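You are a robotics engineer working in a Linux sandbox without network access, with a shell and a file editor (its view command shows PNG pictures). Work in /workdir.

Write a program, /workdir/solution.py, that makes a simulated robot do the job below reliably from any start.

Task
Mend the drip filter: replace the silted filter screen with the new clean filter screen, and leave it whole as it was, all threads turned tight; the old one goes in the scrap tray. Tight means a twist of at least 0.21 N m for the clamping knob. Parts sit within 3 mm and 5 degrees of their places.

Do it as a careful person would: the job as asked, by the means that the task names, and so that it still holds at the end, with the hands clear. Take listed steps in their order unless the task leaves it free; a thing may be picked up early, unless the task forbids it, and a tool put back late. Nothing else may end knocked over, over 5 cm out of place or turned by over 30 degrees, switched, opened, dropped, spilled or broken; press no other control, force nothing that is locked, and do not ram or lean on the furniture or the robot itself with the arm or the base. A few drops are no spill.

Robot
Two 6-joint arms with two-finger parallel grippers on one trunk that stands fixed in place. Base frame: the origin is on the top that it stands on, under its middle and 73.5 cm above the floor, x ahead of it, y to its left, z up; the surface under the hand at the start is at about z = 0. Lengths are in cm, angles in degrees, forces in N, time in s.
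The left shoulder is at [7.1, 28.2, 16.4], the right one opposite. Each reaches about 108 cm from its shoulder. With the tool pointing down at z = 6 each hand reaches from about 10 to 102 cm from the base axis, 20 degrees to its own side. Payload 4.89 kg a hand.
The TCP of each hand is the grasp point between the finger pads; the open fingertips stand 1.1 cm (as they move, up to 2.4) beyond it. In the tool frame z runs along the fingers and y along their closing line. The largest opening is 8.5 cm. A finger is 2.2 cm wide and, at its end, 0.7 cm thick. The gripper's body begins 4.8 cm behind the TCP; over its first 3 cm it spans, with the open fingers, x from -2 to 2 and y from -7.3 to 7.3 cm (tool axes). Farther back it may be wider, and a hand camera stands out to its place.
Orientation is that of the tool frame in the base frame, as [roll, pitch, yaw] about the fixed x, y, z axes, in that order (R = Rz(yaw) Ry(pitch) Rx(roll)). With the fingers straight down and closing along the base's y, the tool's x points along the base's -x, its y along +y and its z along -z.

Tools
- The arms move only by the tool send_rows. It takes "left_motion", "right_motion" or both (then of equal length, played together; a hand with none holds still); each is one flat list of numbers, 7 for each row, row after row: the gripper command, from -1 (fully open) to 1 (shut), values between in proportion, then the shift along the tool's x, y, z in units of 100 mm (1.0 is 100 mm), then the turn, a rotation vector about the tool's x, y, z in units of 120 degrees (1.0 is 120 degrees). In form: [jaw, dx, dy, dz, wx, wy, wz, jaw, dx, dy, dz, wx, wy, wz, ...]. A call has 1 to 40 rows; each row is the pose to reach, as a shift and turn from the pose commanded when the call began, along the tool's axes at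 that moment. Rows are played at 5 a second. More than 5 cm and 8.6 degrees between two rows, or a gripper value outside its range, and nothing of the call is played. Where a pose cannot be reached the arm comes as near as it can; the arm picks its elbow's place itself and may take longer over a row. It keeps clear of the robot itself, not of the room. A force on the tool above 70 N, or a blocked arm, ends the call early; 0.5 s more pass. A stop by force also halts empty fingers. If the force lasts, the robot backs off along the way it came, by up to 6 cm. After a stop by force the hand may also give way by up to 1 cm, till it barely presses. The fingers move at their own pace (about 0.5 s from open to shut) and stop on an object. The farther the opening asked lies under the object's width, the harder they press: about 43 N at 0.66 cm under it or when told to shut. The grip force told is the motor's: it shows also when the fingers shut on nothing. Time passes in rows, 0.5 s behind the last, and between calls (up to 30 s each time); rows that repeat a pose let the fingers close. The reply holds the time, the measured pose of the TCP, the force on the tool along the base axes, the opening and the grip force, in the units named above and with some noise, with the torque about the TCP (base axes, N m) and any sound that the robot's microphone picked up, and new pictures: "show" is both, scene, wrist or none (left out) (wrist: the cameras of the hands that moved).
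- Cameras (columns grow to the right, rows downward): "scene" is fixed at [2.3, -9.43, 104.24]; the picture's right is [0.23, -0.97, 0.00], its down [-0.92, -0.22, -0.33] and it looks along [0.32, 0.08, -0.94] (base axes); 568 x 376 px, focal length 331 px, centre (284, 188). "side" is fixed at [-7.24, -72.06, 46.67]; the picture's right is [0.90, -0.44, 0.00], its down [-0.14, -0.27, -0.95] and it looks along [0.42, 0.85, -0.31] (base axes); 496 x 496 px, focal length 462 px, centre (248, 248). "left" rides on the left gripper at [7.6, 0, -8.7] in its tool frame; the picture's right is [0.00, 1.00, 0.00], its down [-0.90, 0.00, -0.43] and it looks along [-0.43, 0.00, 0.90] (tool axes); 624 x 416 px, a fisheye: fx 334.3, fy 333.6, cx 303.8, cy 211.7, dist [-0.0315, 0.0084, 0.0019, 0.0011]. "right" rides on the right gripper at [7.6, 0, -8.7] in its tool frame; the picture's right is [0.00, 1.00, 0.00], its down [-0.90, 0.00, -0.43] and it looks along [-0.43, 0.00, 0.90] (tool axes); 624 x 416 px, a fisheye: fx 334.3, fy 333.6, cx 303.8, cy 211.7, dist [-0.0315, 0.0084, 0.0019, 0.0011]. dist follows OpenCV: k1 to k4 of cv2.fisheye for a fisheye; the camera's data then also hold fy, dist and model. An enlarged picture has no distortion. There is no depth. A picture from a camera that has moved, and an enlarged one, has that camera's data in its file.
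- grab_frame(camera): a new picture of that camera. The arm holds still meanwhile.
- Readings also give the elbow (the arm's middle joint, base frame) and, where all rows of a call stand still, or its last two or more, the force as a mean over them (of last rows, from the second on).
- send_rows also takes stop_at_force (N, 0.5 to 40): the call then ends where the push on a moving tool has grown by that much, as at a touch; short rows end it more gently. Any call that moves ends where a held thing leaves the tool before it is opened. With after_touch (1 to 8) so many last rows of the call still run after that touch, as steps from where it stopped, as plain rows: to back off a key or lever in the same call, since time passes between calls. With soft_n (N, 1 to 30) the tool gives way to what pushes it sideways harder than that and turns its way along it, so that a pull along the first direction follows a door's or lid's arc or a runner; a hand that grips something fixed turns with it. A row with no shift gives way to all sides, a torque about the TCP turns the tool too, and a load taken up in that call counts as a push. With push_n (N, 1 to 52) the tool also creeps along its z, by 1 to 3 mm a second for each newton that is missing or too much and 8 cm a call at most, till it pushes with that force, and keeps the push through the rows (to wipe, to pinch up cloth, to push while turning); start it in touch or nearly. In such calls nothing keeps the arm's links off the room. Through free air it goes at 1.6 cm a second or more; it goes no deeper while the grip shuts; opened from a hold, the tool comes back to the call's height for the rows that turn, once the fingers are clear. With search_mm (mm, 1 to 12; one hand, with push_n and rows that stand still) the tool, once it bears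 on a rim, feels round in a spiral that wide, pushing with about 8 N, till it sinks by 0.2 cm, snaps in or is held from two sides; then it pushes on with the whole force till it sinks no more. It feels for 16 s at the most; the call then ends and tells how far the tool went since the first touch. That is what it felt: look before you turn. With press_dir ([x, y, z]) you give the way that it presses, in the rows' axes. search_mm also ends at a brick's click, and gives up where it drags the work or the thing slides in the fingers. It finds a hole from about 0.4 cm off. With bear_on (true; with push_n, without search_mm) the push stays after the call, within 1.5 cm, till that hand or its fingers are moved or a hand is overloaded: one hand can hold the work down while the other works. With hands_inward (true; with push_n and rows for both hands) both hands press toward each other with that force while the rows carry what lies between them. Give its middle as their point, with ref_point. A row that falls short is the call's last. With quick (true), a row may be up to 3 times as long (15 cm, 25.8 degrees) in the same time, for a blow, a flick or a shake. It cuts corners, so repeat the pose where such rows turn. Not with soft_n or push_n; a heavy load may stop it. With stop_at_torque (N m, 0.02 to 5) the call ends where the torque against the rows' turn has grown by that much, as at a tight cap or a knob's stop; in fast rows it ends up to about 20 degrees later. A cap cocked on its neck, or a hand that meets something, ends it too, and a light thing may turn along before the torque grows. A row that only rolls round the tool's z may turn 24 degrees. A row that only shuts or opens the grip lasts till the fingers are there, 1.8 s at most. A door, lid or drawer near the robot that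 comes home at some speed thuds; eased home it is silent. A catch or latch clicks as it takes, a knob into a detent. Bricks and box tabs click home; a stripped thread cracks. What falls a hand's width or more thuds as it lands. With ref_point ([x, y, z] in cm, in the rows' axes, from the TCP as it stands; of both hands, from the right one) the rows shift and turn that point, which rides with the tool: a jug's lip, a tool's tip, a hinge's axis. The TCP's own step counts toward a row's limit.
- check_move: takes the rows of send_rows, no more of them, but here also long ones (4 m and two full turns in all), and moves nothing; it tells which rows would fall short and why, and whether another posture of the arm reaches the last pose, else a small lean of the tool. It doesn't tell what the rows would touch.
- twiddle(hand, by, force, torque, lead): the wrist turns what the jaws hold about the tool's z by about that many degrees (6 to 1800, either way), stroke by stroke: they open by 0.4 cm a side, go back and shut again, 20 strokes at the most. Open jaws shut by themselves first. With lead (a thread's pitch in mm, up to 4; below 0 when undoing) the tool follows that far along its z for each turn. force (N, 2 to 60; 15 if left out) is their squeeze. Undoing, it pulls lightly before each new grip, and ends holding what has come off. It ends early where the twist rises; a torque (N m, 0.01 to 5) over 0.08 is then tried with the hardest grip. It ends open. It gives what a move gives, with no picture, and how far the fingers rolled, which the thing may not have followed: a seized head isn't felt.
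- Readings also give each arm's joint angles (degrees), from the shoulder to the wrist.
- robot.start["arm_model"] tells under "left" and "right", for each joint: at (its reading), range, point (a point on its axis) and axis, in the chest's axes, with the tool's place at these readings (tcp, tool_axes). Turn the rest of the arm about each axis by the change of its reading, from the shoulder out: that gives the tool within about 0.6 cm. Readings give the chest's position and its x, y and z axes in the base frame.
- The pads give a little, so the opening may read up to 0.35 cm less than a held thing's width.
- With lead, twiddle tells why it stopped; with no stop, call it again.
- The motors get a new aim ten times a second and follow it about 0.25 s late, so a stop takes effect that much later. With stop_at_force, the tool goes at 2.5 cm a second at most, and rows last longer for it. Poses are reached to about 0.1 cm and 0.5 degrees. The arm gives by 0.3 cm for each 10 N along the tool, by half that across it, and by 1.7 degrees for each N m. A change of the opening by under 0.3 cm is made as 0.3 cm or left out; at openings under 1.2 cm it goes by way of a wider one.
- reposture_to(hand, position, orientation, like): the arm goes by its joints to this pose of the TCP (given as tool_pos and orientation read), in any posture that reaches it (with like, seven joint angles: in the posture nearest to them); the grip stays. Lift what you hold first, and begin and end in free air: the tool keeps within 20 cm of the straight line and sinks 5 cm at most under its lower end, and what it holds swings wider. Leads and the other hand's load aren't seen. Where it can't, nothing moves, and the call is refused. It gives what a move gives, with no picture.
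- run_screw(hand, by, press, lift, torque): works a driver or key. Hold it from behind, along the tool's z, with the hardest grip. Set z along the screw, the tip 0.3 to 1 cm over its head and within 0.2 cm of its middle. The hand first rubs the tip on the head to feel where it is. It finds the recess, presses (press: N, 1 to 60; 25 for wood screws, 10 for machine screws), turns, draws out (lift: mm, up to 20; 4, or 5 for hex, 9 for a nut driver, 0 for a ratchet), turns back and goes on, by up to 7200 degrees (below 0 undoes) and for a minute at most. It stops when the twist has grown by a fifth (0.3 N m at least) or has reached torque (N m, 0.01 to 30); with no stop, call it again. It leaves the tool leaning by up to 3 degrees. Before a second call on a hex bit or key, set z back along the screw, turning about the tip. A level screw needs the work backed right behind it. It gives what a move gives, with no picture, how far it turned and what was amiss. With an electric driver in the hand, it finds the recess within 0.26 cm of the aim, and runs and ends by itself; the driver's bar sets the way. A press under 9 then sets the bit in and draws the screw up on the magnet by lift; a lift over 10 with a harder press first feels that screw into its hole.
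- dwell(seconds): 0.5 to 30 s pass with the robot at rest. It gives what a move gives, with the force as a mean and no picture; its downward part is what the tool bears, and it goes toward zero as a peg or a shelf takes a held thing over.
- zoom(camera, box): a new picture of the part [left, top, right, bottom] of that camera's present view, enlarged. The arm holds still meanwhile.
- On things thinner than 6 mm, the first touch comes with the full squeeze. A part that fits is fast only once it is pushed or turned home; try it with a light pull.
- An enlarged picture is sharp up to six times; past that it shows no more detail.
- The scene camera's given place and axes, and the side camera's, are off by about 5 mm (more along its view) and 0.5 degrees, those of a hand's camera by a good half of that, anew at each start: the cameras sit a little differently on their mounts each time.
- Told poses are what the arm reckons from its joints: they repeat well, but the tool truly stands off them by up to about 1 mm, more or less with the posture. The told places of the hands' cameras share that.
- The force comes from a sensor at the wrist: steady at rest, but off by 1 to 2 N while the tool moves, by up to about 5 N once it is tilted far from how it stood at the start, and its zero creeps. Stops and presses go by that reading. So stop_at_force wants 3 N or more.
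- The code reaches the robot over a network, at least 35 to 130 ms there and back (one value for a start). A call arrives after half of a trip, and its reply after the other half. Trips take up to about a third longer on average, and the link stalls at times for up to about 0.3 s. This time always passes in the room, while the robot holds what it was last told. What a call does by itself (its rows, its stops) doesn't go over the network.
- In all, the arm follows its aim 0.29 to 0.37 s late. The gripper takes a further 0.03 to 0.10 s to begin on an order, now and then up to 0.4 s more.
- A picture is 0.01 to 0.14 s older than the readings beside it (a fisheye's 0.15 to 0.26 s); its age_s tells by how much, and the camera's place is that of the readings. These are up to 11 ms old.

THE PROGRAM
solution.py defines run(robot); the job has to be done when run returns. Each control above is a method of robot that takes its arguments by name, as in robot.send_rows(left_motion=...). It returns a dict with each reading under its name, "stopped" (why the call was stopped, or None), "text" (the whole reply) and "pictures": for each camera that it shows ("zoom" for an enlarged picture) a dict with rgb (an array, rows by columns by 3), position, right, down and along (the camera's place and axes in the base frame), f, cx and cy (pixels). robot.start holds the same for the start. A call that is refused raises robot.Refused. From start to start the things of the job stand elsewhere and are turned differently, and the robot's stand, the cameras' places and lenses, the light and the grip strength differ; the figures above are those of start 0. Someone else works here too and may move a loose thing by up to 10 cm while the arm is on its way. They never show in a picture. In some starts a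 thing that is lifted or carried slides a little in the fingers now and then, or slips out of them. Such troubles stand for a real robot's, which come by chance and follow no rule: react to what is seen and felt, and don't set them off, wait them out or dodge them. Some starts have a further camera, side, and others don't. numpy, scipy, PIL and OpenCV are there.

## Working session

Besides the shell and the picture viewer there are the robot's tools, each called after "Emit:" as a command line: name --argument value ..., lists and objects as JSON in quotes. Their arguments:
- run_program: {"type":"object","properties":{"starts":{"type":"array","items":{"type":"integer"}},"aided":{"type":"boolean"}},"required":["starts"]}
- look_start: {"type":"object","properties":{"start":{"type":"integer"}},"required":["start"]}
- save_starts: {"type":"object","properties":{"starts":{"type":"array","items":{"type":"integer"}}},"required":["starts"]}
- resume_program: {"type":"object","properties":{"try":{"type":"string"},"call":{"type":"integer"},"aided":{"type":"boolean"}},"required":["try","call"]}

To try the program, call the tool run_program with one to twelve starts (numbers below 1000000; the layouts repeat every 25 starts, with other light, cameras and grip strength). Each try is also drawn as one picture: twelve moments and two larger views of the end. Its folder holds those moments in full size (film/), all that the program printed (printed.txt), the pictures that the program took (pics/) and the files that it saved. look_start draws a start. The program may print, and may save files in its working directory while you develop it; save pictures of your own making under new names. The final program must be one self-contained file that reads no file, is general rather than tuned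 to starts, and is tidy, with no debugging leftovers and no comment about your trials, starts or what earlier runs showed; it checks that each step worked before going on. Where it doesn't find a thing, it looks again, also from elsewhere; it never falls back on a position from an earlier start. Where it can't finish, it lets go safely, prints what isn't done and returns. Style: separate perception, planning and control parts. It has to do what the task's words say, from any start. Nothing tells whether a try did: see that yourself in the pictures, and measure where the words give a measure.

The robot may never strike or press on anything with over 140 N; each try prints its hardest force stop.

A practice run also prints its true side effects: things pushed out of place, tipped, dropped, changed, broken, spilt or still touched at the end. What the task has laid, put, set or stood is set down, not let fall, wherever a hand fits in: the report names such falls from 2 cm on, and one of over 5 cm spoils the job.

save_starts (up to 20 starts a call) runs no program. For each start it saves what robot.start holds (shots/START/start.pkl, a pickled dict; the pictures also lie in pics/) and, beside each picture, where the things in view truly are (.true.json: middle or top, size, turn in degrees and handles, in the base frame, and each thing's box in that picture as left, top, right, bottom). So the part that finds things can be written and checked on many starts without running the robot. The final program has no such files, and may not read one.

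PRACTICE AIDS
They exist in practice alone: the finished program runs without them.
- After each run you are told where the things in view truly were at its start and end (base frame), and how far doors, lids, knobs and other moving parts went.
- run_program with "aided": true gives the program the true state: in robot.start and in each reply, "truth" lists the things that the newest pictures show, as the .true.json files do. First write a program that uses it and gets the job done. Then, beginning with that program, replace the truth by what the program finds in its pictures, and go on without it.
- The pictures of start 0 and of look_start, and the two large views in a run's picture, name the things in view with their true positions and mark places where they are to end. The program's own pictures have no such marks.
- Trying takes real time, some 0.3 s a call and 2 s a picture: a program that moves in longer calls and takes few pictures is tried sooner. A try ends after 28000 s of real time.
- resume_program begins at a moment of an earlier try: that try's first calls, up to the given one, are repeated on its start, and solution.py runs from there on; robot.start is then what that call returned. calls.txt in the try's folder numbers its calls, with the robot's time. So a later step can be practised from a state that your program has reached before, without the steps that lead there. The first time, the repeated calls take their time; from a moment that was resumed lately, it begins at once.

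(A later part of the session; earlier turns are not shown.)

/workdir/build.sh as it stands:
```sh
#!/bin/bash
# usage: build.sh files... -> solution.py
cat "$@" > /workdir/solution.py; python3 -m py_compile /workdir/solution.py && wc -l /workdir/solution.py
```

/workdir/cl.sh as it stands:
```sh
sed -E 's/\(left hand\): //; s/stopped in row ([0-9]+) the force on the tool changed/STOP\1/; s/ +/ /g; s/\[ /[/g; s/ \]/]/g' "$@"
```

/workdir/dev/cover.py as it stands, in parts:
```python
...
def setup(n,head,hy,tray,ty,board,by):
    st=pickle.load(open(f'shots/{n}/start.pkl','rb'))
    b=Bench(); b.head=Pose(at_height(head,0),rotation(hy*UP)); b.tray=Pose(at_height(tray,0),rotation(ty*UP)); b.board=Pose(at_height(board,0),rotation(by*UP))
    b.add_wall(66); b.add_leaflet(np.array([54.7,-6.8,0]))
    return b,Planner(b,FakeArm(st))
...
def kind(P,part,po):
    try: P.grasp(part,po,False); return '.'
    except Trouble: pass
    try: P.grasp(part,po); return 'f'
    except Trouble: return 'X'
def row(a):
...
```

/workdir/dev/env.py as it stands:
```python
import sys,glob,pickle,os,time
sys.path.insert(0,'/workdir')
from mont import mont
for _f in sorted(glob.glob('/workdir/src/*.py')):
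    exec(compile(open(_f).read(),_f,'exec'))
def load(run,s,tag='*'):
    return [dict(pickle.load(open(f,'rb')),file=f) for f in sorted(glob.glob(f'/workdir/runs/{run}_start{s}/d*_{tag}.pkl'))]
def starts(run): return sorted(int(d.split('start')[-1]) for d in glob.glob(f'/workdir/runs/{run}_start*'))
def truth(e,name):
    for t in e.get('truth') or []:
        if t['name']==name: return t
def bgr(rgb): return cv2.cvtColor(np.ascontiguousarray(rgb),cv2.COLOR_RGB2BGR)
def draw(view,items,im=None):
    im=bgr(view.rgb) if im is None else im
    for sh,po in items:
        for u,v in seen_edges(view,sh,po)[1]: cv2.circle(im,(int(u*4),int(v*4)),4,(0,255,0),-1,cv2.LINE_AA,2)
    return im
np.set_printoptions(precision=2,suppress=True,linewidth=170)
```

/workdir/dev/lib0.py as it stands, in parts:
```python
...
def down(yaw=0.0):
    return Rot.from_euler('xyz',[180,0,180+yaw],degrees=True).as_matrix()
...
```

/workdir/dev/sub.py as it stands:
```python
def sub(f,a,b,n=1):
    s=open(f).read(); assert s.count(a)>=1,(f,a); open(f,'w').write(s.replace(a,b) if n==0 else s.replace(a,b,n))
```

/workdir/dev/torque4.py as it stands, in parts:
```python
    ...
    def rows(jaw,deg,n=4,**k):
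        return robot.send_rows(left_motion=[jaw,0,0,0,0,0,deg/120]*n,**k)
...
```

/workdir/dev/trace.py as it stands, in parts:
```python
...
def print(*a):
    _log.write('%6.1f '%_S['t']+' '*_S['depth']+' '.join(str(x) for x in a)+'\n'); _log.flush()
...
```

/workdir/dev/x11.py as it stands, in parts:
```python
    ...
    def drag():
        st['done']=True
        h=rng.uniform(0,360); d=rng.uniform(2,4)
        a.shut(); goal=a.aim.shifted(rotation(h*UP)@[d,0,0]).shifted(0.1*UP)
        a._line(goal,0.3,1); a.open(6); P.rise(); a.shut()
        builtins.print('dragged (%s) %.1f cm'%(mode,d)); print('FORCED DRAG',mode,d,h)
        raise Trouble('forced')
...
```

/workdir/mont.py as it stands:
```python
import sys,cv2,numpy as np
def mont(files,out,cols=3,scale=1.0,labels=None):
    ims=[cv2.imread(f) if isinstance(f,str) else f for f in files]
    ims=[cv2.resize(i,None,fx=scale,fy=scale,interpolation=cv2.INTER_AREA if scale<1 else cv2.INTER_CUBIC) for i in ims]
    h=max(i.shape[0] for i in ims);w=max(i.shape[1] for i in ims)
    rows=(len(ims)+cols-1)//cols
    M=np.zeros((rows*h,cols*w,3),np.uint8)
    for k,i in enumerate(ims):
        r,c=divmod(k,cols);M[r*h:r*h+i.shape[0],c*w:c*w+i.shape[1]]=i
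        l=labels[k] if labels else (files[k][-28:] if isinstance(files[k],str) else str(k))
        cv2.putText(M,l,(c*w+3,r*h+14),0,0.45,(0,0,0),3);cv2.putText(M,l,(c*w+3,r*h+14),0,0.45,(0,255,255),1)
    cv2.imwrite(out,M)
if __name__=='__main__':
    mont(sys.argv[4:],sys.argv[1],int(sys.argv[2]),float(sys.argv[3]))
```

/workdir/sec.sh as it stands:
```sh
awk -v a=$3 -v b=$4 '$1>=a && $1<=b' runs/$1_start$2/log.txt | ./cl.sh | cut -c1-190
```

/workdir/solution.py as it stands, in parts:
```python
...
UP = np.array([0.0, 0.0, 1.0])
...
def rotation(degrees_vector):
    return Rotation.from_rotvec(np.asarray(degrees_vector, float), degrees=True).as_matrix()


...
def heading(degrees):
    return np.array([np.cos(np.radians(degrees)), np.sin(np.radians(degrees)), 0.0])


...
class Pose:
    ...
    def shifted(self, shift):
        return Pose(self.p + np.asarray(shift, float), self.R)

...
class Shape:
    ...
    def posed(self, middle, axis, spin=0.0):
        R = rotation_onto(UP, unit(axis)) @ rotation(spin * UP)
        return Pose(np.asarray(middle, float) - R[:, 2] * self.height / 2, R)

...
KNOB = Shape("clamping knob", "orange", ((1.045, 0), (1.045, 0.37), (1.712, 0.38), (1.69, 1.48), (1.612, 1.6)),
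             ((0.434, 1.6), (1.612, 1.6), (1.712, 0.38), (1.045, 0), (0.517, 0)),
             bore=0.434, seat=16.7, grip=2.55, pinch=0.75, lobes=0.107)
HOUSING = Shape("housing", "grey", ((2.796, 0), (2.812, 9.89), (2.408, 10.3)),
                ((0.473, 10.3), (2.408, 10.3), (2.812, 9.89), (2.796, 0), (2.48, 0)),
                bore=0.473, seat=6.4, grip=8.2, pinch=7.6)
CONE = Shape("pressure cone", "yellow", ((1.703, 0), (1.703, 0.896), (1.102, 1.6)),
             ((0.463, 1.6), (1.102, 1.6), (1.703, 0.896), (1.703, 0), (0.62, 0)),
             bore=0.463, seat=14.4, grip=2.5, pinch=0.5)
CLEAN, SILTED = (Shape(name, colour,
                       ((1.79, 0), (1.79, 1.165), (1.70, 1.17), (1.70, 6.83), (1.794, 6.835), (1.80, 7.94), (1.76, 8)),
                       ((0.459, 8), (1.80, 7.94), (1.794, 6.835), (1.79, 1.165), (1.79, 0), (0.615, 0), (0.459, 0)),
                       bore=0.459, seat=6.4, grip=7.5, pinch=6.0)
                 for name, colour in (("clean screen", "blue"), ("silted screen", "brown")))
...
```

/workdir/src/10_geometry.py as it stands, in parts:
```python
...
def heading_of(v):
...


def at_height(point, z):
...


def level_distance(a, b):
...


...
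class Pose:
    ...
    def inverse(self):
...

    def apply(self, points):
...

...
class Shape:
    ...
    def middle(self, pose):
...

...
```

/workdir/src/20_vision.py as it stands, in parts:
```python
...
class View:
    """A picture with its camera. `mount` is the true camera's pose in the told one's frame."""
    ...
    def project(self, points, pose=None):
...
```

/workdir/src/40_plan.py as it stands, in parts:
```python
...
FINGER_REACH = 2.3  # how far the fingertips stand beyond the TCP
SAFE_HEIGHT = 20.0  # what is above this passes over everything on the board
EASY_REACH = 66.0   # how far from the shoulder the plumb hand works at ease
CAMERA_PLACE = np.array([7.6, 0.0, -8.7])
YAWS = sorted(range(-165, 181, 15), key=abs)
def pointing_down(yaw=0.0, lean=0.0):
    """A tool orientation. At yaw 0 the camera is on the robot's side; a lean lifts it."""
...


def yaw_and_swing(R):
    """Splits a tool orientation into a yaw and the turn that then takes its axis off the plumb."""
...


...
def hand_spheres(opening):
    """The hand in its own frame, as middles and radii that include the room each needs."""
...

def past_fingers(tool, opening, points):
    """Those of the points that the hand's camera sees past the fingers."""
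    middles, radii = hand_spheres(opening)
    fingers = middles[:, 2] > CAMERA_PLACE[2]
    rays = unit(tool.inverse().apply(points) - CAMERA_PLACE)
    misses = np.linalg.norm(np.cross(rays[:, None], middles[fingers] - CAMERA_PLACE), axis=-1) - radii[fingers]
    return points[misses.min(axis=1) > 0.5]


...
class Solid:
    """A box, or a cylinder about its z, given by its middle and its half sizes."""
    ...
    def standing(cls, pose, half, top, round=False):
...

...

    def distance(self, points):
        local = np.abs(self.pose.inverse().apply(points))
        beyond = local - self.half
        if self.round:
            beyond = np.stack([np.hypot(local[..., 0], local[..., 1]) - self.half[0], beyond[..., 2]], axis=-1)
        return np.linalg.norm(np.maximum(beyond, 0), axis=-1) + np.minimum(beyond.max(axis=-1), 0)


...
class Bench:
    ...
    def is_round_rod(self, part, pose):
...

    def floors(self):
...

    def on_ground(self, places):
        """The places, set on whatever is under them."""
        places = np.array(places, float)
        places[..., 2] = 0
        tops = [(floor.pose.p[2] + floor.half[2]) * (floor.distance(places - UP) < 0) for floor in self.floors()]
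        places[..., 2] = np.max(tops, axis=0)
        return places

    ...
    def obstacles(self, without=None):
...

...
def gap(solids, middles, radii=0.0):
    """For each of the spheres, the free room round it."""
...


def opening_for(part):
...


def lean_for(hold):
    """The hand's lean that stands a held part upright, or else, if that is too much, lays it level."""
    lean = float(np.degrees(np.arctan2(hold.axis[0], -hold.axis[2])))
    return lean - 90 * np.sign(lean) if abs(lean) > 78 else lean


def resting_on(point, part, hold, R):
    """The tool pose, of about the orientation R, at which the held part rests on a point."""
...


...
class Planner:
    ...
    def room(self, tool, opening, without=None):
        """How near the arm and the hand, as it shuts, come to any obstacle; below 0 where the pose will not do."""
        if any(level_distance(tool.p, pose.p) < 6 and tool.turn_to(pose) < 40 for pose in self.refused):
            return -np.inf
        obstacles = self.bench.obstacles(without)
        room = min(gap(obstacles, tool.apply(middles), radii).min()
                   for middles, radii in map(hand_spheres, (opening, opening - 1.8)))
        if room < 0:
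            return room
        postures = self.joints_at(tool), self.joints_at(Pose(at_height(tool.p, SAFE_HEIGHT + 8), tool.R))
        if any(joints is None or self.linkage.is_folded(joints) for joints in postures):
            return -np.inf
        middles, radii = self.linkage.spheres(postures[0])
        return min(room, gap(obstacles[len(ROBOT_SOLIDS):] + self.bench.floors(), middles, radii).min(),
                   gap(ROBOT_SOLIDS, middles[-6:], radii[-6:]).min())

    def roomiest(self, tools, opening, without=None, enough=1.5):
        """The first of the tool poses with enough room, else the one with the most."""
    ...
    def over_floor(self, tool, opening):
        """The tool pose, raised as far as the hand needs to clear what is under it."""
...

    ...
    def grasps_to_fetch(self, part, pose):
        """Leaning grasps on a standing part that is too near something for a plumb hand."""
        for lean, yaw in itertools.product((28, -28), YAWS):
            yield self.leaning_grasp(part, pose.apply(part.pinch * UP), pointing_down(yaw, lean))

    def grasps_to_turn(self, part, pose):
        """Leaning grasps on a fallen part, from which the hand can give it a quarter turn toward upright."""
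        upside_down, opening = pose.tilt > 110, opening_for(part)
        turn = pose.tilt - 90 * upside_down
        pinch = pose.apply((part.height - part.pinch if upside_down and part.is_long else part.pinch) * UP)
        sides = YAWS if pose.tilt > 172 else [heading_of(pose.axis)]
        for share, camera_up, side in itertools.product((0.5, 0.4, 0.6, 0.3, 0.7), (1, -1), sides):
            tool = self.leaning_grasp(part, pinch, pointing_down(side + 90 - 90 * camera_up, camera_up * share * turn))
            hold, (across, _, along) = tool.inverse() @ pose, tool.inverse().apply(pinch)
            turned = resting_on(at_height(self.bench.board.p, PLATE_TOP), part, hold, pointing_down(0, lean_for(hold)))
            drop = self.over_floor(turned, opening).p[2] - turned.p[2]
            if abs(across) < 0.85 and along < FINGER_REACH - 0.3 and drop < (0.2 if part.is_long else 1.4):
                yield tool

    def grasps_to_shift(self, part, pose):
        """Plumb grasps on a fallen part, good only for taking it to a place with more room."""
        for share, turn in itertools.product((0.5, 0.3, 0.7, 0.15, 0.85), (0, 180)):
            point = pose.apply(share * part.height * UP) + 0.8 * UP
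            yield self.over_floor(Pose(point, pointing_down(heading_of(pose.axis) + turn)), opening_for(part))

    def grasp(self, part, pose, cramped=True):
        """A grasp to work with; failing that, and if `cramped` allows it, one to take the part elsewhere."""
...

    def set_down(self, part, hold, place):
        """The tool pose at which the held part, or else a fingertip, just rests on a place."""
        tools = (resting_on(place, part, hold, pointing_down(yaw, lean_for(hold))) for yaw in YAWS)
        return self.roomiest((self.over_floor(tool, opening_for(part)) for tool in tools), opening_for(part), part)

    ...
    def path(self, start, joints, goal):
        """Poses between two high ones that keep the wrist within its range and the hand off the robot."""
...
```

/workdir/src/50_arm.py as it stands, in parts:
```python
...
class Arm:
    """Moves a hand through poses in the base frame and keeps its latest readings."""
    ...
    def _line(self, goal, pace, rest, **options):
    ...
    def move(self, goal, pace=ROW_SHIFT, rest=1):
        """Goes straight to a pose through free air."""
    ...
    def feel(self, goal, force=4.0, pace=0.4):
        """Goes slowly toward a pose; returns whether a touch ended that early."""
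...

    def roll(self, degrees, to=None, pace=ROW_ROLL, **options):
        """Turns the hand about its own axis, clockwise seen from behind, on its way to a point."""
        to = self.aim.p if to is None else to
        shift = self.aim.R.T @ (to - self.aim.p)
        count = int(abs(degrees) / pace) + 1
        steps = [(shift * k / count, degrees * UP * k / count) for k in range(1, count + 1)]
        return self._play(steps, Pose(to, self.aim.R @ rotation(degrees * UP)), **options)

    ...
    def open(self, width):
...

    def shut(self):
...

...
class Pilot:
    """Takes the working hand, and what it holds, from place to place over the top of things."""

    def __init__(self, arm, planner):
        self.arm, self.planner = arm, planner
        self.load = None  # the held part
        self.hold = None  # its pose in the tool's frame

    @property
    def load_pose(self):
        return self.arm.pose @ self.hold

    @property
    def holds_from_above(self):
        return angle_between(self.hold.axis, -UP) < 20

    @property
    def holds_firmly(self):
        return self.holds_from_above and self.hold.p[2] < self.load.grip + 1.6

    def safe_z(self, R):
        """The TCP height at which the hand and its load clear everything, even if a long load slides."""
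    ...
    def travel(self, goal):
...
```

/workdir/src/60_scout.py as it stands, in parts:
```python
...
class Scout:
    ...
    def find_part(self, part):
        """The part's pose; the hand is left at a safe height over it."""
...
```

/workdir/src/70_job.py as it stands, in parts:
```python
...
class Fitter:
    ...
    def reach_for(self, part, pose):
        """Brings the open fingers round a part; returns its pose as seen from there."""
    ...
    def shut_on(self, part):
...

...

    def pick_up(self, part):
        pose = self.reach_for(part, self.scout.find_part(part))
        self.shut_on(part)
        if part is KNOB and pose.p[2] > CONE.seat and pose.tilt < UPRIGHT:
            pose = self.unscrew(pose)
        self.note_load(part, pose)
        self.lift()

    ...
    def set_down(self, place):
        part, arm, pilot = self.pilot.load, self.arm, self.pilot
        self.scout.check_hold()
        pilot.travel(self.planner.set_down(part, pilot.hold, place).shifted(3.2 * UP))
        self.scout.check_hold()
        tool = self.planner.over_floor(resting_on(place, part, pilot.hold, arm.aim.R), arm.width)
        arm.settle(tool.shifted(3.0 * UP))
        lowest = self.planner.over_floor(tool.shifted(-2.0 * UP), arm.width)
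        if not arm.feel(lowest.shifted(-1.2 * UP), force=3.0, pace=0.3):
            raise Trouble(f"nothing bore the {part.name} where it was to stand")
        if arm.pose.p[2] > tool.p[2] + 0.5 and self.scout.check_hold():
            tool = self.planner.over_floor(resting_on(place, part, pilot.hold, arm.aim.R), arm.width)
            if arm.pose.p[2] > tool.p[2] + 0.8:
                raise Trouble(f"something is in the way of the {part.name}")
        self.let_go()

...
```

```bash
cd /workdir; cp dev/solution_050.py solution.py; ./sec.sh 054 21 146 235 | head -40; echo; ./sec.sh 054 19 150 420 | head -70; echo; ./sec.sh 054 23 155 245 | head -20; echo;  ./sec.sh 054 14 551 590
```

```text
 146.3 FORCED DROP clamping knob d 3.6 ([23.0, 27.4, 1.7], 180)
 146.3 While trying to take off the clamping knob: forced.
 146.3 recover
 151.7 pick_up clamping knob
 158.7 find_plan #14 (array([34.6, 19.8, 0.]), 128)
 158.7 sightings #14 clamping knob [23. 27.3 1.7] [34. -16.1 2.6] true [23.0, 27.4, 1.7]
 171.5 fit_anyhow #17 clamping knob 0.85 ev 293 col 1.00 [23.04 27.37 1.66] tilt 179.8 hd -1 err [0.04 -0.03 -0.04] true tilt 180
 187.3 fit_near #18 clamping knob 0.93 [22.99 27.38 1.68] tilt 179.7 err [-0.01 -0.02 -0.02] true tilt 180
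 191.0 stop: row 7 the force [23.8, 27.59, 4.43] [1.0, 1.6, 0.7] [-0.21, 0.07, 0.07] 5.25
 191.0 While trying to take off the clamping knob: the hand cannot get to [23.8 27.6 3.8] that way: the fingers met something.
 191.0 recover
 194.3 pick_up clamping knob
 200.0 fit_near #19 clamping knob 0.92 [23.05 27.38 1.64] tilt 179.7 err [0.05 -0.02 -0.06] true tilt 180
 208.1 fit_near #20 clamping knob 0.97 [23.05 27.42 1.7] tilt 179.9 err [0.05 0.02 -0.] true tilt 180
 212.0 stop: row 7 the force [22.84, 26.57, 4.44] [0.9, -0.3, 1.4] [0.03, 0.09, 0.13] 5.25
 212.0 fit_near #21 clamping knob 0.97 [23.03 27.41 1.69] tilt 179.8 err [0.03 0.01 -0.01] true tilt 180
 213.7 While trying to take off the clamping knob: the fingers did not shut on the clamping knob.
 213.7 recover
 219.3 pick_up clamping knob
 224.9 fit_near #22 clamping knob 0.92 [23.97 28.05 1.67] tilt 179.8 err [0.07 -0.05 -0.03] true tilt 180
 224.9 While trying to take off the clamping knob: there is no room for the hand.
 224.9 recover
 226.4 pick_up clamping knob
 228.8 fit_near #23 clamping knob 0.94 [23.99 28.06 1.64] tilt 179.7 err [0.09 -0.04 -0.06] true tilt 180
 228.8 While trying to take off the clamping knob: there is no room for the hand.
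 228.8 recover
 230.3 pick_up clamping knob
 231.5 fit_near #24 clamping knob 0.94 [23.99 28.06 1.64] tilt 179.7 err [0.09 -0.04 -0.06] true tilt 180
 231.5 While trying to take off the clamping knob: there is no room for the hand.
 231.5 recover
 233.3 pick_up clamping knob
 234.6 fit_near #25 clamping knob 0.94 [23.99 28.06 1.64] tilt 179.7 err [0.09 -0.04 -0.06] true tilt 180
 234.6 While trying to take off the clamping knob: there is no room for the hand.
 234.6 recover

 150.6 FORCED DROP clamping knob d 7.0 ([32.3, 18.2, 2.0], 25)
 150.6 While trying to take off the clamping knob: forced.
 150.6 recover
 155.6 pick_up clamping knob
 164.4 find_plan #14 (array([35.55, 11.8 , 0.]), 31)
 164.4 sightings #14 clamping knob [32.1 18.2 1.7] [32.9 -19.1 2.6] true [32.3, 18.2, 2.0]
 182.7 fit_anyhow #17 clamping knob 0.83 ev 201 col 1.00 [32.3 18.17 2.04] tilt 24.6 hd 129 err [0. -0.03 0.04] true tilt 25
 201.1 fit_near #18 clamping knob 0.93 [32.26 18.14 2.05] tilt 25.0 err [-0.04 -0.06 0.05] true tilt 25
 208.0 fit_near #19 clamping knob 0.92 [32.27 18.17 2.04] tilt 24.8 err [-0.03 -0.03 0.04] true tilt 25
 209.9 While trying to take off the clamping knob: the fingers did not shut on the clamping knob.
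 209.9 recover
 214.6 pick_up clamping knob
 220.3 fit_near #20 clamping knob 0.19 [31. 17.33 2.11] tilt 25.2 err [1.5 -0.07 0.41] true tilt 0
 224.6 find_plan #21 (array([35.5, 11.8, 0.]), 32)
 224.6 sightings #21 clamping knob [33.1 -14.4 2.6] [32.8 -20. 2.6] true [29.5, 17.4, 1.7]
 239.7 fit_anyhow #24 clamping knob 0.54 ev 40 col 0.00 [34.66 -15.36 1.65] tilt 82.5 hd -2 err [5.16 -32.76 -0.05] true tilt 0
 258.7 fit_anyhow #27 clamping knob 0.53 ev 37 col 0.00 [34.55 -20.15 1.72] tilt 82.0 hd -2 err [5.05 -37.55 0.02] true tilt 0
 272.4 find_plan #28 (array([35.55, 11.8 , 0.]), 32)
 272.4 sightings #28 clamping knob [29.4 17.2 1.7] [22. 49.5 2.6] true [29.5, 17.4, 1.7]
 287.3 fit_anyhow #31 clamping knob 0.79 ev 183 col 1.00 [29.53 17.36 1.7] tilt 0.5 hd -161 err [0.03 -0.04 -0.] true tilt 0
 303.2 fit_near #32 clamping knob 0.88 [29.5 17.38 1.73] tilt 0.2 err [0. -0.02 0.03] true tilt 0
 309.0 stop: row 4 the force [29.52, 17.35, 5.98] [-2.0, 1.1, -1.4] [-0.07, -0.14, -0.07] 5.19
 309.0 While trying to take off the clamping knob: the hand cannot get to [29.5 17.4 4.3] that way: the fingers met something.
 309.0 recover
 312.4 pick_up clamping knob
 318.4 fit_near #33 clamping knob 0.95 [29.54 17.35 1.72] tilt 0.7 err [0.04 -0.05 0.02] true tilt 0
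 327.7 fit_near #34 clamping knob 0.88 [29.5 17.35 1.71] tilt 0.2 err [-0. -0.05 0.01] true tilt 0
 331.8 fit_near #35 clamping knob 0.88 [29.49 17.35 1.72] tilt 0.2 err [-0.01 -0.05 0.02] true tilt 0
 334.1 shut_on w 3.45 F [0. -0.7 0.4]
 336.4 fit_held #36 clamping knob 0.82 moved [-0.01 -0.04 -0.02] swing 1.8 tilt 1.6 err [-0. -0. -0.01] true tilt 1
 345.0 is_bare_board [35.33 30.9 0.9] True
 345.0 set_down
 345.0 fit_held #38 clamping knob 0.82 moved [0.02 0. -0.02] swing 0.6 tilt 0.9 err [-0.03 0.05 0.06] true tilt 1
 350.4 fit_held #39 clamping knob 0.81 moved [0.01 -0. -0.] swing 0.4 tilt 0.4 err [0.01 -0.02 -0.04] true tilt 0
 359.3 stop: row 12 the force [35.33, 30.91, 3.45] [0.4, -1.2, 1.0] [0.16, 0.02, -0.02] 3.31
 362.9 Done: take off the clamping knob.
 362.9 pick_up housing
 366.0 fit_near #40 housing 0.84 [35.66 11.97 11.53] tilt 0.4 err [0.06 -0.03 -0.07] true tilt 0
 368.8 fit_near #41 housing 0.86 [35.72 11.96 11.51] tilt 0.0 err [0.12 -0.04 -0.09] true tilt 0
 377.7 fit_near #42 housing 0.80 [35.69 11.95 11.51] tilt 0.1 err [0.09 -0.05 -0.09] true tilt 0
 380.0 shut_on w 5.57 F [-0.1 -0.6 0.4]
 387.3 fit_held #43 housing 0.85 moved [0.08 -0.04 -0.] swing 0.1 tilt 0.2 err [0.01 0.04 -0.07] true tilt 0
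 392.5 is_bare_board [42.65 -1.26 0.9] True
 392.5 set_down
 392.5 fit_held #45 housing 0.84 moved [-0. -0. -0.] swing 0.1 tilt 0.5 err [0.02 -0.03 0.] true tilt 0
 396.9 fit_held #46 housing 0.82 moved [0. 0. -0.] swing 0.1 tilt 0.2 err [0.04 -0.04 -0.04] true tilt 0
 402.1 stop: row 13 the force [42.78, -1.26, 9.05] [0.1, -0.7, 0.7] [0.06, 0.09, -0.01] 5.57
 405.2 Done: take off the housing.
 405.2 pick_up pressure cone
 408.1 fit_near #47 pressure cone 0.93 [35.53 12.04 15.18] tilt 0.1 err [0.03 0.04 -0.02] true tilt 0
 412.3 fit_near #48 pressure cone 0.91 [35.53 12.05 15.19] tilt 0.1 err [0.03 0.05 -0.01] true tilt 0
 417.3 fit_near #49 pressure cone 0.91 [35.53 12.04 15.17] tilt 0.0 err [0.03 0.04 -0.03] true tilt 0
 419.5 shut_on w 3.36 F [0.3 -0.6 0.1]

 155.7 FORCED DROP clamping knob d 6.0 ([36.1, 15.1, 2.9], 0)
 155.7 While trying to take off the clamping knob: forced.
 155.7 recover
 160.8 pick_up clamping knob
 168.3 find_plan #14 (array([36.63, 21.02, 0.]), 138)
 168.3 sightings #14 clamping knob [48.2 -15. 2.6] [35.6 -16.1 2.6] true [36.1, 15.1, 2.9]
 182.0 fit_anyhow #17 clamping knob 0.53 ev 41 col 0.13 [48.34 -16.63 2.91] tilt 84.9 hd 1 err [12.24 -31.73 0.01] true tilt 0
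 203.6 fit_anyhow #20 clamping knob 0.31 ev -76 col 0.14 [36.11 -14.84 1.51] tilt 82.3 hd 0 err [0.01 -29.94 -1.39] true tilt 0
 220.6 find_plan #21 (array([36.63, 20.95, 0.]), 137)
 220.6 sightings #21 clamping knob [36.1 15. 2.9] [21.8 48.1 2.6] true [36.1, 15.1, 2.9]
 237.2 fit_anyhow #24 clamping knob 0.81 ev 193 col 1.00 [36.19 15.11 2.87] tilt 0.4 hd 167 err [0.09 0.01 -0.03] true tilt 0
 237.2 While trying to take off the clamping knob: there is no room for the hand.
 237.2 recover

 551.2 FORCED DROP housing d 4.7 ([17.4, 26.7, 3.7], 90)
 551.2 While trying to fit the housing: forced.
 551.2 recover
 555.9 pick_up housing
 559.5 find_plan #87 (array([32.58, 17.67, 0.]), 52)
 559.5 sightings #87 housing [17.5 26.3 3.7] [34. 23.1 4.9] true [17.4, 26.7, 3.7]
 574.1 fit_anyhow #90 housing 0.34 ev -83 col 0.56 [32.86 19.91 12.55] tilt 84.9 hd -38 err [15.46 -6.79 8.85] true tilt 90
 587.0 fit_anyhow #93 housing 0.74 ev 218 col 1.00 [17.38 26.62 3.72] tilt 90.1 hd 119 err [-0.02 -0.08 0.02] true tilt 90
 587.0 While trying to fit the housing: there is no room for the hand.
 587.0 recover
 589.8 pick_up housing
```

```bash
cd /workdir; python3 - <<'EOF'
exec(open('dev/env.py').read())
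for run,s,n in (('054',19,32),('054',19,34),('054',19,19),('054',21,18),('054',21,20),('054',21,21)):
    e=pickle.load(open(glob.glob(f'runs/{run}_start{s}/d{n:03d}_*')[0],'rb'))
    T=Pose(*e['tool']); H=Pose(*e['head'])
    print(s,n,T.p,yaw_and_swing(T.R),'rod in tool',T.inverse().apply(at_height(H.p,16.7)),'head',H.p,heading_of(H.R[:,0]))
fs=[glob.glob(f'runs/054_start{s}/d{n:03d}_*')[0] for s,n in ((19,18),(19,19),(19,32),(21,18),(21,20),(21,21))]
mont([cv2.resize(bgr(pickle.load(open(f,'rb'))['pic']['rgb']),(400,400)) for f in fs],'v/t54.png',3,1.0,[f[5:26] for f in fs])
EOF
```

```text
19 32 [29.52 17.37  6.01] (-30.100523600503486, array([-0.32, -0.16,  0.  ])) rod in tool [ -7.95  -1.63 -10.64] head [35.55 12.03  0.  ] 31.8
19 34 [29.46 17.33  6.05] (-74.99991273349312, array([0.07, 0.12, 0.  ])) rod in tool [ -6.67   4.5  -10.67] head [35.55 12.03  0.  ] 31.8
19 19 [32.46 18.76  4.73] (-105.10000000000001, array([-27.13,   7.32,   0.  ])) rod in tool [-10.65   4.74  -7.88] head [35.55 12.03  0.  ] 31.8
21 18 [23.78 27.57  5.96] (15.03239552487973, array([-9.39, 34.65,  0.  ])) rod in tool [ -0.58 -10.18 -13.66] head [34.61 19.96  0.  ] 126.30000000000001
21 20 [22.86 26.56  5.95] (-104.96741151616595, array([34.9 , -9.24,  0.  ])) rod in tool [  3.64  13.04 -10.67] head [34.61 19.96  0.  ] 126.30000000000001
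21 21 [22.84 26.57  4.44] (-104.90000000000002, array([34.69, -9.23,  0.  ])) rod in tool [  4.47  13.08 -11.9 ] head [34.61 19.96  0.  ] 126.30000000000001
```

View /workdir/v/t54.png

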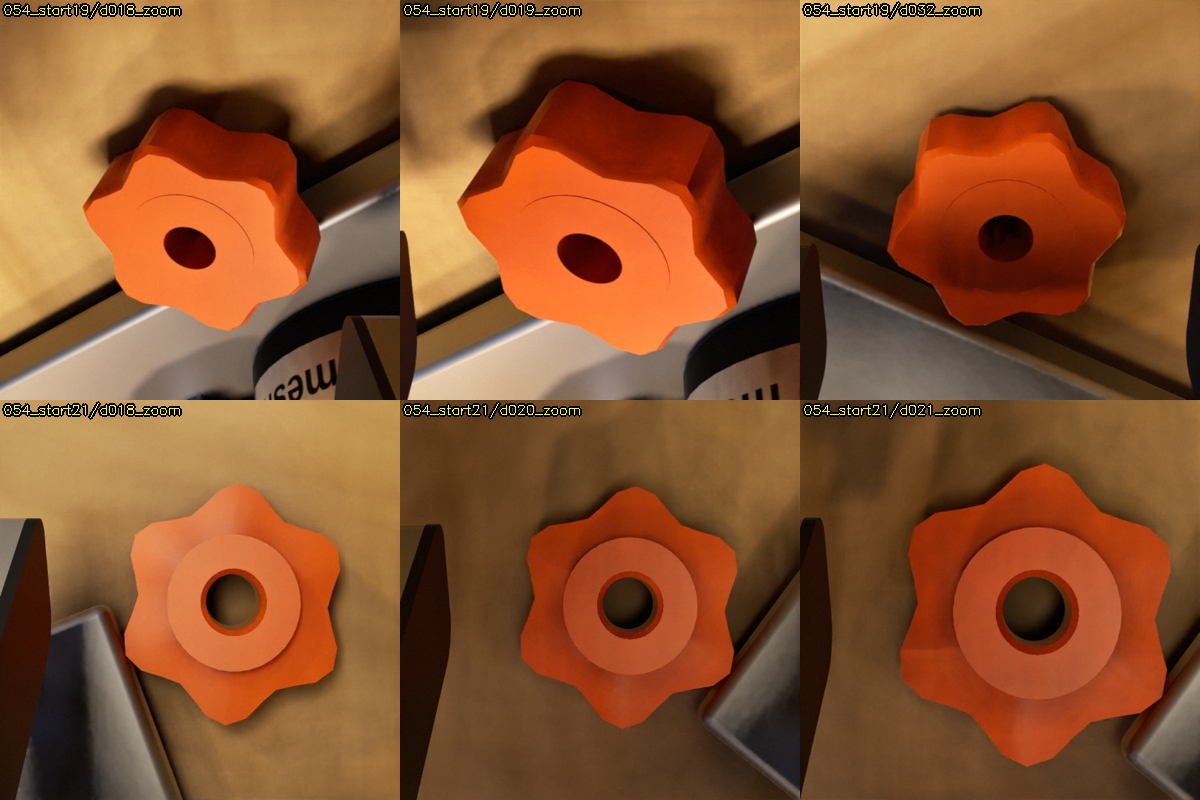

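```bash
cd /workdir; cat > dev/x19.py <<'EOF'


def run(robot):
    import pickle
    a = Arm(robot, "right")
    a.open(5.2)
    side = View(robot.start["pictures"]["side"])
    out = []
    for yaw in (-26, 64, -71):
        a.move(Pose(np.array([16.0, -30, 26]), pointing_down(yaw)))
        u, v = side.project(a.pose.apply([0, 0, -11.0])).astype(int).tolist()
        h = 165
        r = robot.zoom(camera="side", box=[max(u - h, 0), max(v - h, 0), min(u + h, 496), min(v + h, 496)])
        out.append((r["pictures"]["zoom"], a.pose.p, a.pose.R))
    pickle.dump(out, open("hand.pkl", "wb"))
EOF
./build.sh src/*.py dev/x19.py
```

```text
1876 /workdir/solution.py
```

Emit:
run_program --starts '[0]' --aided true

```text
start 0: the program crashed; ended at 5 s after 2 calls; force stops 0; side effects: none; picture: runs/055_start0/film.png
truly, at the start (base frame, cm): filter head middle [39.1, 14.5, 9.4], turned -86.0 degrees; clean filter screen middle [19.8, -7.5, 4.9], turned 162.0 degrees; filter housing middle [39.1, 14.5, 11.6], turned -86.0 degrees; clamping knob middle [39.1, 14.5, 17.5], turned -86.0 degrees; filter scrap top [33.1, -8.4, 1.3], turned 10.0 degrees; drip filter leaflet middle [64.4, -6.6, 13.3], turned -90.0 degrees; scrap tray middle [33.1, -8.4, 2.2], turned 10.0 degrees; filter parts board middle [35.1, 11.7, 0.5], turned -88.0 degrees
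truly, at the end (base frame, cm): filter head middle [39.1, 14.5, 9.4], turned -86.0 degrees; clean filter screen middle [19.8, -7.5, 4.9], turned 162.0 degrees; filter housing middle [39.1, 14.5, 11.6], turned -86.0 degrees; clamping knob middle [39.1, 14.5, 17.5], turned -86.0 degrees; filter scrap top [33.1, -8.4, 1.3], turned 10.0 degrees; scrap tray middle [33.1, -8.4, 2.2], turned 10.0 degrees; drip filter leaflet middle [64.4, -6.6, 13.3], turned -90.0 degrees; filter parts board middle [35.1, 11.7, 0.5], turned -88.0 degrees
Traceback (most recent call last):
  File "solution.py", line 1871, in run
    a.move(Pose(np.array([16.0, -30, 26]), pointing_down(yaw)))
    ~~~~~~^^^^^^^^^^^^^^^^^^^^^^^^^^^^^^^^^^^^^^^^^^^^^^^^^^^^^
  File "solution.py", line 1153, in move
    raise OutOfReach(goal, stopped)
<run_path>.OutOfReach: the hand cannot get to [ 16. -30.  26.] that way: stopped in row 10 (right hand): the arm was blocked (forearm on something outside); the commanded pose is now the measured one
```

```bash
cd /workdir; cat > dev/x19.py <<'EOF'


def run(robot):
    import pickle
    a = Arm(robot, "left")
    a.open(5.2)
    side = View(robot.start["pictures"]["side"])
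    out = []
    for yaw in (-33, 57, -78, 147):
        a.move(Pose(np.array([46.0, 10, 24]), pointing_down(yaw)))
        u, v = side.project(a.pose.apply([0, 0, -11.0])).astype(int).tolist()
        h = 75
        r = robot.zoom(camera="side", box=[max(u - h, 0), max(v - h, 0), min(u + h, 496), min(v + h, 496)])
        out.append((r["pictures"]["zoom"], a.pose.p, a.pose.R))
    pickle.dump(out, open("hand.pkl", "wb"))
EOF
./build.sh src/*.py dev/x19.py
```

```text
1876 /workdir/solution.py
```

View /workdir/start0/pics/000_side.png

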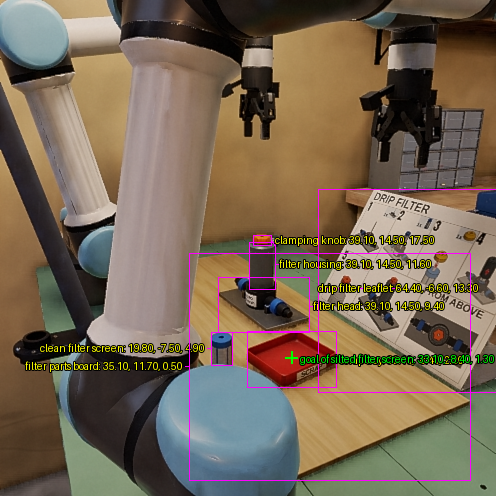

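```bash
cd /workdir; cp dev/solution_050.py solution.py; python3 - <<'EOF'
exec(open('dev/sub.py').read())
f='src/40_plan.py'
sub(f,'''def past_fingers(''','''def shutting_hand(opening):
    """The spheres of the hand, open and shut on a part."""
    return map(np.concatenate, zip(hand_spheres(opening), hand_spheres(opening - 1.6)))


def past_fingers(''')
sub(f,'''    def on_ground(self, places):
        """The places, set on whatever is under them."""
        places = np.array(places, float)
        places[..., 2] = 0
        tops = [(floor.pose.p[2] + floor.half[2]) * (floor.distance(places - UP) < 0) for floor in self.floors()]
''','''    def on_ground(self, places, within=0.0):
        """The places, set on the highest floor that is under them or within some distance."""
        places = np.array(places, float)
        places[..., 2] = 0
        tops = [(floor.pose.p[2] + floor.half[2]) * (floor.distance(places - UP) < within) for floor in self.floors()]
''')
sub(f,'''        room = min(gap(obstacles, tool.apply(middles), radii).min()
                   for middles, radii in map(hand_spheres, (opening, opening - 1.8)))
''','''        middles, radii = shutting_hand(opening)
        room = gap(obstacles, tool.apply(middles), radii).min()
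''')
sub(f,'''        middles, radii = hand_spheres(opening)
        return tool.shifted(max(0.0, 0.12 - gap(self.bench.floors(), tool.apply(middles), radii).min()) * UP)
''','''        middles, radii = shutting_hand(opening)
        middles = tool.apply(middles)
        heights = (middles - self.bench.on_ground(middles, radii + 0.15))[:, 2] - radii
        return tool.shifted(max(0.0, 0.12 - heights.min()) * UP)
''')
sub(f,'''itertools.product((28, -28), YAWS)''','''itertools.product((28, -28, 45), YAWS)''')
sub(f,'''        """Plumb grasps on a fallen part, good only for taking it to a place with more room."""
        for share, turn in itertools.product((0.5, 0.3, 0.7, 0.15, 0.85), (0, 180)):
            point = pose.apply(share * part.height * UP) + 0.8 * UP
            yield self.over_floor(Pose(point, pointing_down(heading_of(pose.axis) + turn)), opening_for(part))
''','''        """Grasps across a fallen part, good only for taking it to a place with more room."""
        shares = (0.5, 0.3, 0.7, 0.15, 0.85) if part.is_long else (0.5,)
        for roll, lean, share, turn in itertools.product((0, 25, -25), (0, 25, -25), shares, (0, 180)):
            R = pointing_down(heading_of(pose.axis) + turn, lean) @ rotation([roll, 0, 0])
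            tool = self.over_floor(Pose(pose.apply(share * part.height * UP) - 0.8 * R[:, 2], R), opening_for(part))
            if is_between_pads(tool, pose.apply(share * part.height * UP)):
                yield tool
''')
sub(f,'''            hold, (across, _, along) = tool.inverse() @ pose, tool.inverse().apply(pinch)
''','''            hold = tool.inverse() @ pose
''')
sub(f,'''            if abs(across) < 0.85 and along < FINGER_REACH - 0.3 and drop''','''            if is_between_pads(tool, pinch) and drop''')
sub(f,'''def lean_for(hold):''','''def is_between_pads(tool, point):
    across, aside, along = tool.inverse().apply(point)
    return abs(across) < 0.85 and abs(aside) < 0.4 and along < FINGER_REACH - 0.3


def lean_for(hold):''')
f='src/70_job.py'
s=open(f).read(); print(s.count('arm.aim.R), arm.width)'), s.count('UP), arm.width)'))
EOF
grep -n "over_floor" src/70_job.py
cat > dev/cases.py <<'EOF'
exec(open('dev/cover.py').read().split("if __name__")[0])
def show(name,part,po,*lay,stack=3):
    b,P=setup(*lay); b.stack=[CLEAN,CONE,HOUSING][:stack]
    t=time.process_time()
    try:
        g=P.grasp(part,po); y,sw=yaw_and_swing(g.R); print(name,kind(P,part,po),g.p,'yaw %.0f'%y,'swing',sw.round(),'room %.2f'%P.room(g,opening_for(part),part),'%.1fs'%(time.process_time()-t))
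    except Trouble as e: print(name,e)
L23=(23,(36.9,21.0),-43,(41.9,-16.1),-89,(34.3,14.8),-89)
show('23a',KNOB,Pose(np.array([42.2,25.9,0.9])),*L23)
show('23b',KNOB,Pose(np.array([36.1,15.1,2.1])),*L23)
show('13',KNOB,Pose(np.array([37.3,2.9,2.1])),13,(38.4,8.5),-149,(41.9,-27.4),-91,(34,5),-91)
show('14',HOUSING,HOUSING.posed([17.4,26.7,3.7],heading(119)),14,(32.7,17.8),-128,(18.9,-5.7),-9,(31.6,14.4),-90,stack=2)
show('21',KNOB,KNOB.posed([23.0,27.4,1.7],-UP),21,(34.6,20),-53,(40.1,-19.5),-92,(34.1,11.7),-92)
show('21b',KNOB,KNOB.posed([23.9,28.1,1.7],-UP),21,(34.6,20),-53,(40.1,-19.5),-92,(34.1,11.7),-92)
show('19',KNOB,KNOB.posed([32.3,18.2,2.04],rotation(25*np.cross(UP,heading(129)))@UP),19,(35.5,12),-149,(39.1,-18.2),-91,(32.9,13),-91)
show('19b',KNOB,Pose(np.array([29.5,17.4,0.9])),19,(35.5,12),-149,(39.1,-18.2),-91,(32.9,13),-91)
EOF
python3 dev/cases.py
```

```text
2 1
31:        grasp = self.planner.over_floor(grasp.shifted(part.middle(seen) - part.middle(pose)), arm.opening)
114:        tool = self.planner.over_floor(resting_on(place, part, pilot.hold, arm.aim.R), arm.width)
116:        lowest = self.planner.over_floor(tool.shifted(-2.0 * UP), arm.width)
120:            tool = self.planner.over_floor(resting_on(place, part, pilot.hold, arm.aim.R), arm.width)
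23a f [42.66 26.36  3.54] yaw -135 swing [-20.  20.   0.] room 2.71 0.0s
23b f [35.61 14.24  4.58] yaw -120 swing [ 39. -22.   0.] room 0.63 0.2s
13 there is no room for the hand
14 f [17.56 26.4   4.43] yaw -61 swing [22. 12.  0.] room 5.81 0.1s
21 . [23.   26.27  3.57] yaw -90 swing [54.  0.  0.] room 0.29 0.5s
21b there is no room for the hand
19 there is no room for the hand
19b . [29.5  17.4   3.45] yaw -45 swing [0. 0. 0.] room 0.76 0.0s
```

```bash
cd /workdir; python3 - <<'EOF'
import glob,os,re,collections
n=0;sl=0;rows=[]
for d in sorted(glob.glob('runs/*_start*')):
    r=int(d[5:8])
    if r<23: continue
    txt=''
    for f in ('log.txt','printed.txt'):
        if os.path.exists(d+'/'+f): txt=open(d+'/'+f).read(); 
        if 'Done:' in txt: break
    if 'Done: take off the clamping knob' not in txt and 'Not done' not in txt: continue
    n+=1
    s=re.findall(r'While trying to ([^:]+): (?:the part slipped|the \w+ ?\w* is no longer in the fingers)',txt)
    if s: sl+=1; rows.append((d[5:],s,'ok' if 'is mended' in txt else 'FAIL','forced' if 'FORCED' in txt else ''))
print(n,sl)
for r in rows: print(*r)
EOF
```

```text
166 9
024_start123 ['take off the pressure cone', 'take off the pressure cone'] ok 
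025_start213 ['take off the clamping knob', 'take off the pressure cone'] ok 
028_start328 ['take off the pressure cone'] ok 
044_start824 ['fit the housing'] ok 
044_start831 ['screw the clamping knob tight', 'screw the clamping knob tight'] FAIL 
050_start902 ['fit the pressure cone'] ok 
050_start907 ['take off the housing'] ok 
051_start23 ['take off the clamping knob'] FAIL 
054_start14 ['take off the pressure cone', 'take off the pressure cone'] FAIL forced
```

```bash
cd /workdir; python3 - <<'EOF'
exec(open('dev/sub.py').read())
f='src/70_job.py'
s=open(f).read()
s=s.replace('''        tool = self.planner.over_floor(resting_on(place, part, pilot.hold, arm.aim.R), arm.width)
        arm.settle''','''        tool = self.planner.over_floor(resting_on(place, part, pilot.hold, arm.aim.R), opening_for(part))
        arm.settle''')
s=s.replace('''over_floor(tool.shifted(-2.0 * UP), arm.width)''','''over_floor(tool.shifted(-2.0 * UP), opening_for(part))''')
s=s.replace('''pilot.hold, arm.aim.R), arm.width)''','''pilot.hold, arm.aim.R), opening_for(part))''')
open(f,'w').write(s)
sub(f,'''    def pick_up(self, part):
        pose = self.reach_for(part, self.scout.find_part(part))
        self.shut_on(part)
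''','''    def draw_out(self, part, pose):
        """Slides a part out of a tight corner, with the shut fingertips on its top."""
        tool, shift = self.planner.drag(part, pose)
        self.arm.shut()
        self.pilot.travel(tool.shifted(2.0 * UP))
        self.arm.feel(tool.shifted(-1.0 * UP), force=3.0, pace=0.3)
        self.arm.drag(shift, force=5.0)
        self.bench.loose[part] = pose.shifted(shift)

    def pick_up(self, part):
        pose = self.scout.find_part(part)
        try:
            pose = self.reach_for(part, pose)
        except NoRoom:
            if not self.bench.is_round_rod(part, pose):
                self.draw_out(part, pose)
            raise
        self.shut_on(part)
''')
f='src/50_arm.py'
sub(f,'''    def roll(self, degrees''','''    def drag(self, shift, force):
        """Moves on the level while it presses straight down."""
        self._line(self.aim.shifted(shift), 0.3, 0, push_n=force, press_dir=(self.aim.R.T @ -UP).tolist())

    def roll(self, degrees''')
f='src/40_plan.py'
sub(f,'''    def set_down(self, part, hold, place):''','''    def drag(self, part, pose):
        """A pose of the shut hand on top of a part, and the shift that slides the part to more room."""
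        bench, outline = self.bench, pose.apply(part.outline())
        foot = Solid.standing(Pose(self.linkage.points[0]), (PLUMB_REACH, PLUMB_REACH), SAFE_HEIGHT, True)
        steps = [floor for floor in bench.floors() if floor.top > outline[:, 2].min() + 0.3]
        solids = bench.obstacles(part) + steps

        def merit(shift):
            room = [gap(solids, outline + share * shift).min() for share in (0.15, 0.5, 1)]
            return (np.minimum(room, 4) @ [4, 2, 1] + min(foot.distance(outline + shift).min(), 0)
                    - 0.2 * level_distance(pose.p + shift, bench.board.p))

        shift = max((4.5 * heading(way) for way in YAWS), key=merit)
        top = at_height(part.middle(pose), outline[:, 2].max())
        tools = (Pose(top - pointing_down(yaw, lean) @ [-np.sign(lean), 0, FINGER_REACH], pointing_down(yaw, lean))
                 for lean, yaw in itertools.product((0, 25, -25, 45), YAWS))
        return self.roomiest((tool for tool in tools if self.room(tool.shifted(shift), 1.6, part) > 0), 1.6, part), shift

    def set_down(self, part, hold, place):''')
sub(f,'''    def distance(self, points):
        local''','''    @property
    def top(self):
        return self.pose.p[2] + self.half[2]

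    def distance(self, points):
        local''')
sub(f,'''[(floor.pose.p[2] + floor.half[2]) * (floor''','''[floor.top * (floor''')
sub(f,'''CAMERA_PLACE = ''','''PLUMB_REACH = 26.0  # how near to the arm's foot it still gets down to the board
CAMERA_PLACE = ''')
EOF
cat >> dev/cases.py <<'EOF'
def dshow(name,part,po,*lay,stack=3):
    b,P=setup(*lay); b.stack=[CLEAN,CONE,HOUSING][:stack]
    t=time.process_time()
    try:
        g,sh=P.drag(part,po); y,sw=yaw_and_swing(g.R); print('drag',name,g.p,'yaw %.0f'%y,'swing',sw.round(),'shift',sh,'in head',b.head.inverse().apply(po.p),b.head.R.T@sh,'room %.2f'%P.room(g,1.6,part),'%.1fs'%(time.process_time()-t))
    except Trouble as e: print('drag',name,e)
dshow('13',KNOB,Pose(np.array([37.3,2.9,2.1])),13,(38.4,8.5),-149,(41.9,-27.4),-91,(34,5),-91)
dshow('21b',KNOB,KNOB.posed([23.9,28.1,1.7],-UP),21,(34.6,20),-53,(40.1,-19.5),-92,(34.1,11.7),-92)
dshow('19',KNOB,KNOB.posed([32.3,18.2,2.04],rotation(25*np.cross(UP,heading(129)))@UP),19,(35.5,12),-149,(39.1,-18.2),-91,(32.9,13),-91)
dshow('14',HOUSING,HOUSING.posed([17.4,26.7,3.7],heading(119)),14,(32.7,17.8),-128,(18.9,-5.7),-9,(31.6,14.4),-90,stack=2)
EOF
python3 dev/cases.py | grep drag
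python3 - <<'EOF'
exec(open('/workdir/dev/sub.py').read())
sub('/workdir/dev/cover.py',"""    except Trouble: return 'X'""","""    except Trouble: pass
    try: P.drag(part,po); return 'd'
    except Trouble: return 'X'""")
EOF
OMP_NUM_THREADS=1 python3 dev/cover.py "[('clamping knob',3,'up',0),('clamping knob',3,'down',0),('clamping knob',3,'side',100),('housing',2,'side',137),('clean screen',0,'side',137)]"
```

```text
drag 13 [37.3   1.98  6.03] yaw -90 swing [45.  0.  0.] shift [ 2.25 -3.9   0.  ] in head [3.83 4.23 2.1 ] [0.08 4.5  0.  ] room 0.52 0.4s
drag 21b [23.9  27.18  4.83] yaw -90 swing [45.  0.  0.] shift [-3.18  3.18  0.  ] in head [-12.91  -3.67   2.5 ] [-4.46 -0.63  0.  ] room 0.95 0.3s
drag 19 [32.95 18.85  5.84] yaw 45 swing [-32.  32.   0.] shift [-2.25  3.9   0.  ] in head [-0.5  -6.63  1.31] [-0.08 -4.5   0.  ] room 1.75 0.3s
drag 14 [17.46 26.67  9.02] yaw -30 swing [12. 22.  0.] shift [ 0.  -4.5  0. ] in head [  4.42 -12.8    3.7 ] [3.55 2.77 0.  ] room 6.86 0.1s
('clamping knob', 3, 'up', 0)   | ('clamping knob', 3, 'down', 0) | ('clamping knob', 3, 'side', 10 | ('housing', 2, 'side', 137)     | ('clean screen', 0, 'side', 137
.................. ............ | .................. ............ | ......................ffff..... | ................         ...... | ..................     ff...ff.
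................     .......... | ................     d......... | ................     dddff..... | .............ff           ..... | ................         ff....
...............  ...   ........ | ...............  ...   ........ | ...............  .dd   ddff.... | ...........fff   dff        f.. | ............fff  fdf      fff..
.............   ...f    f...... | .............   ....    ....... | ..............  fddd    df..... | ..........ff    dd           f. | ...........fff  dddd        fff
............   ffd        ..... | ............   ..dX       ..... | ............   fdd        fffff | fffffffffff                     | ffffffffffff   dd     f      ff
...........  ffd        .   ... | ...........  ..d        .   ... | ...........  ddd           ffff | fffffffff    d                  | fffffffffdd  dd                
.........   fX         d..  ... | .........   .X         d..  ... | .........   d          ddd ffff | ffffffff    dd           f      | fffffffff   d           df   ..
........  ff          d..   ... | ........  ..          d..   ... | ........  dX          ddf   fff | fffffff   dd            d    .. | ffffffff  ddX          dd   ...
......   fd           f.   .... | ......   ..           ..   .... | .......  fdX         ddf   ffff | fffff    dd                 ... | fffffff  d            dd   ....
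.....   ff          dff  ...... | .....   ..          d..  ...... | .....   fd          ddf  ffffff | ffff                      ff... | fffff   d            df  f.....
....  ..f           f   ....... | ....  ...           .   ....... | ....  .ddd         Xf   fffffff | ff    d             d    ff.... | ffff  fdd          Xd   fff....
...  ..fX         ff  ......... | ...  ...X         ..  ......... | ...  fddd          d  ffffffff. | f    fd           dd    ff..... | ff   ddd          Xd  ffff.....
...  ..         Xf   .......... | ...  ..X        X.   .......... | .... dd         Xd   ffffff.... |      f           d    fffff.... | f    fd          d   dfffff....
ff..          dff   ........... | ....          d..   ........... | ...ff         ddd   dfff....... |        f             fffffff... | f               d   ffffffff...
ffffdX      d...  ............. | ....dX     Xd...  ............. | .fffff      dddd  ddffffff..... | f                  ffffffffff.. | fff          ddf  fffffffffff..
fffffdXX  ....   .............. | .....dXX  d...   .............. | ddfffddd   ddf   ffffffffff.... | ff           d    ffffffffffff. | ffff       ddd   ffffffffffff..
fffffdddd   .  ................ | .....dddd   .  ................ | dddffddddd  f  ffffffffffffff.. | ffff        f    fffffffffffff. | fffff       f  fffffffffffffff.
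fffffffffdd   ................. | .........dd   ................. | ddddddddddd   ffffffffffffffff. | ffffff         ffffffffffffffff | ffffffff      ffffffffffffffff.
```

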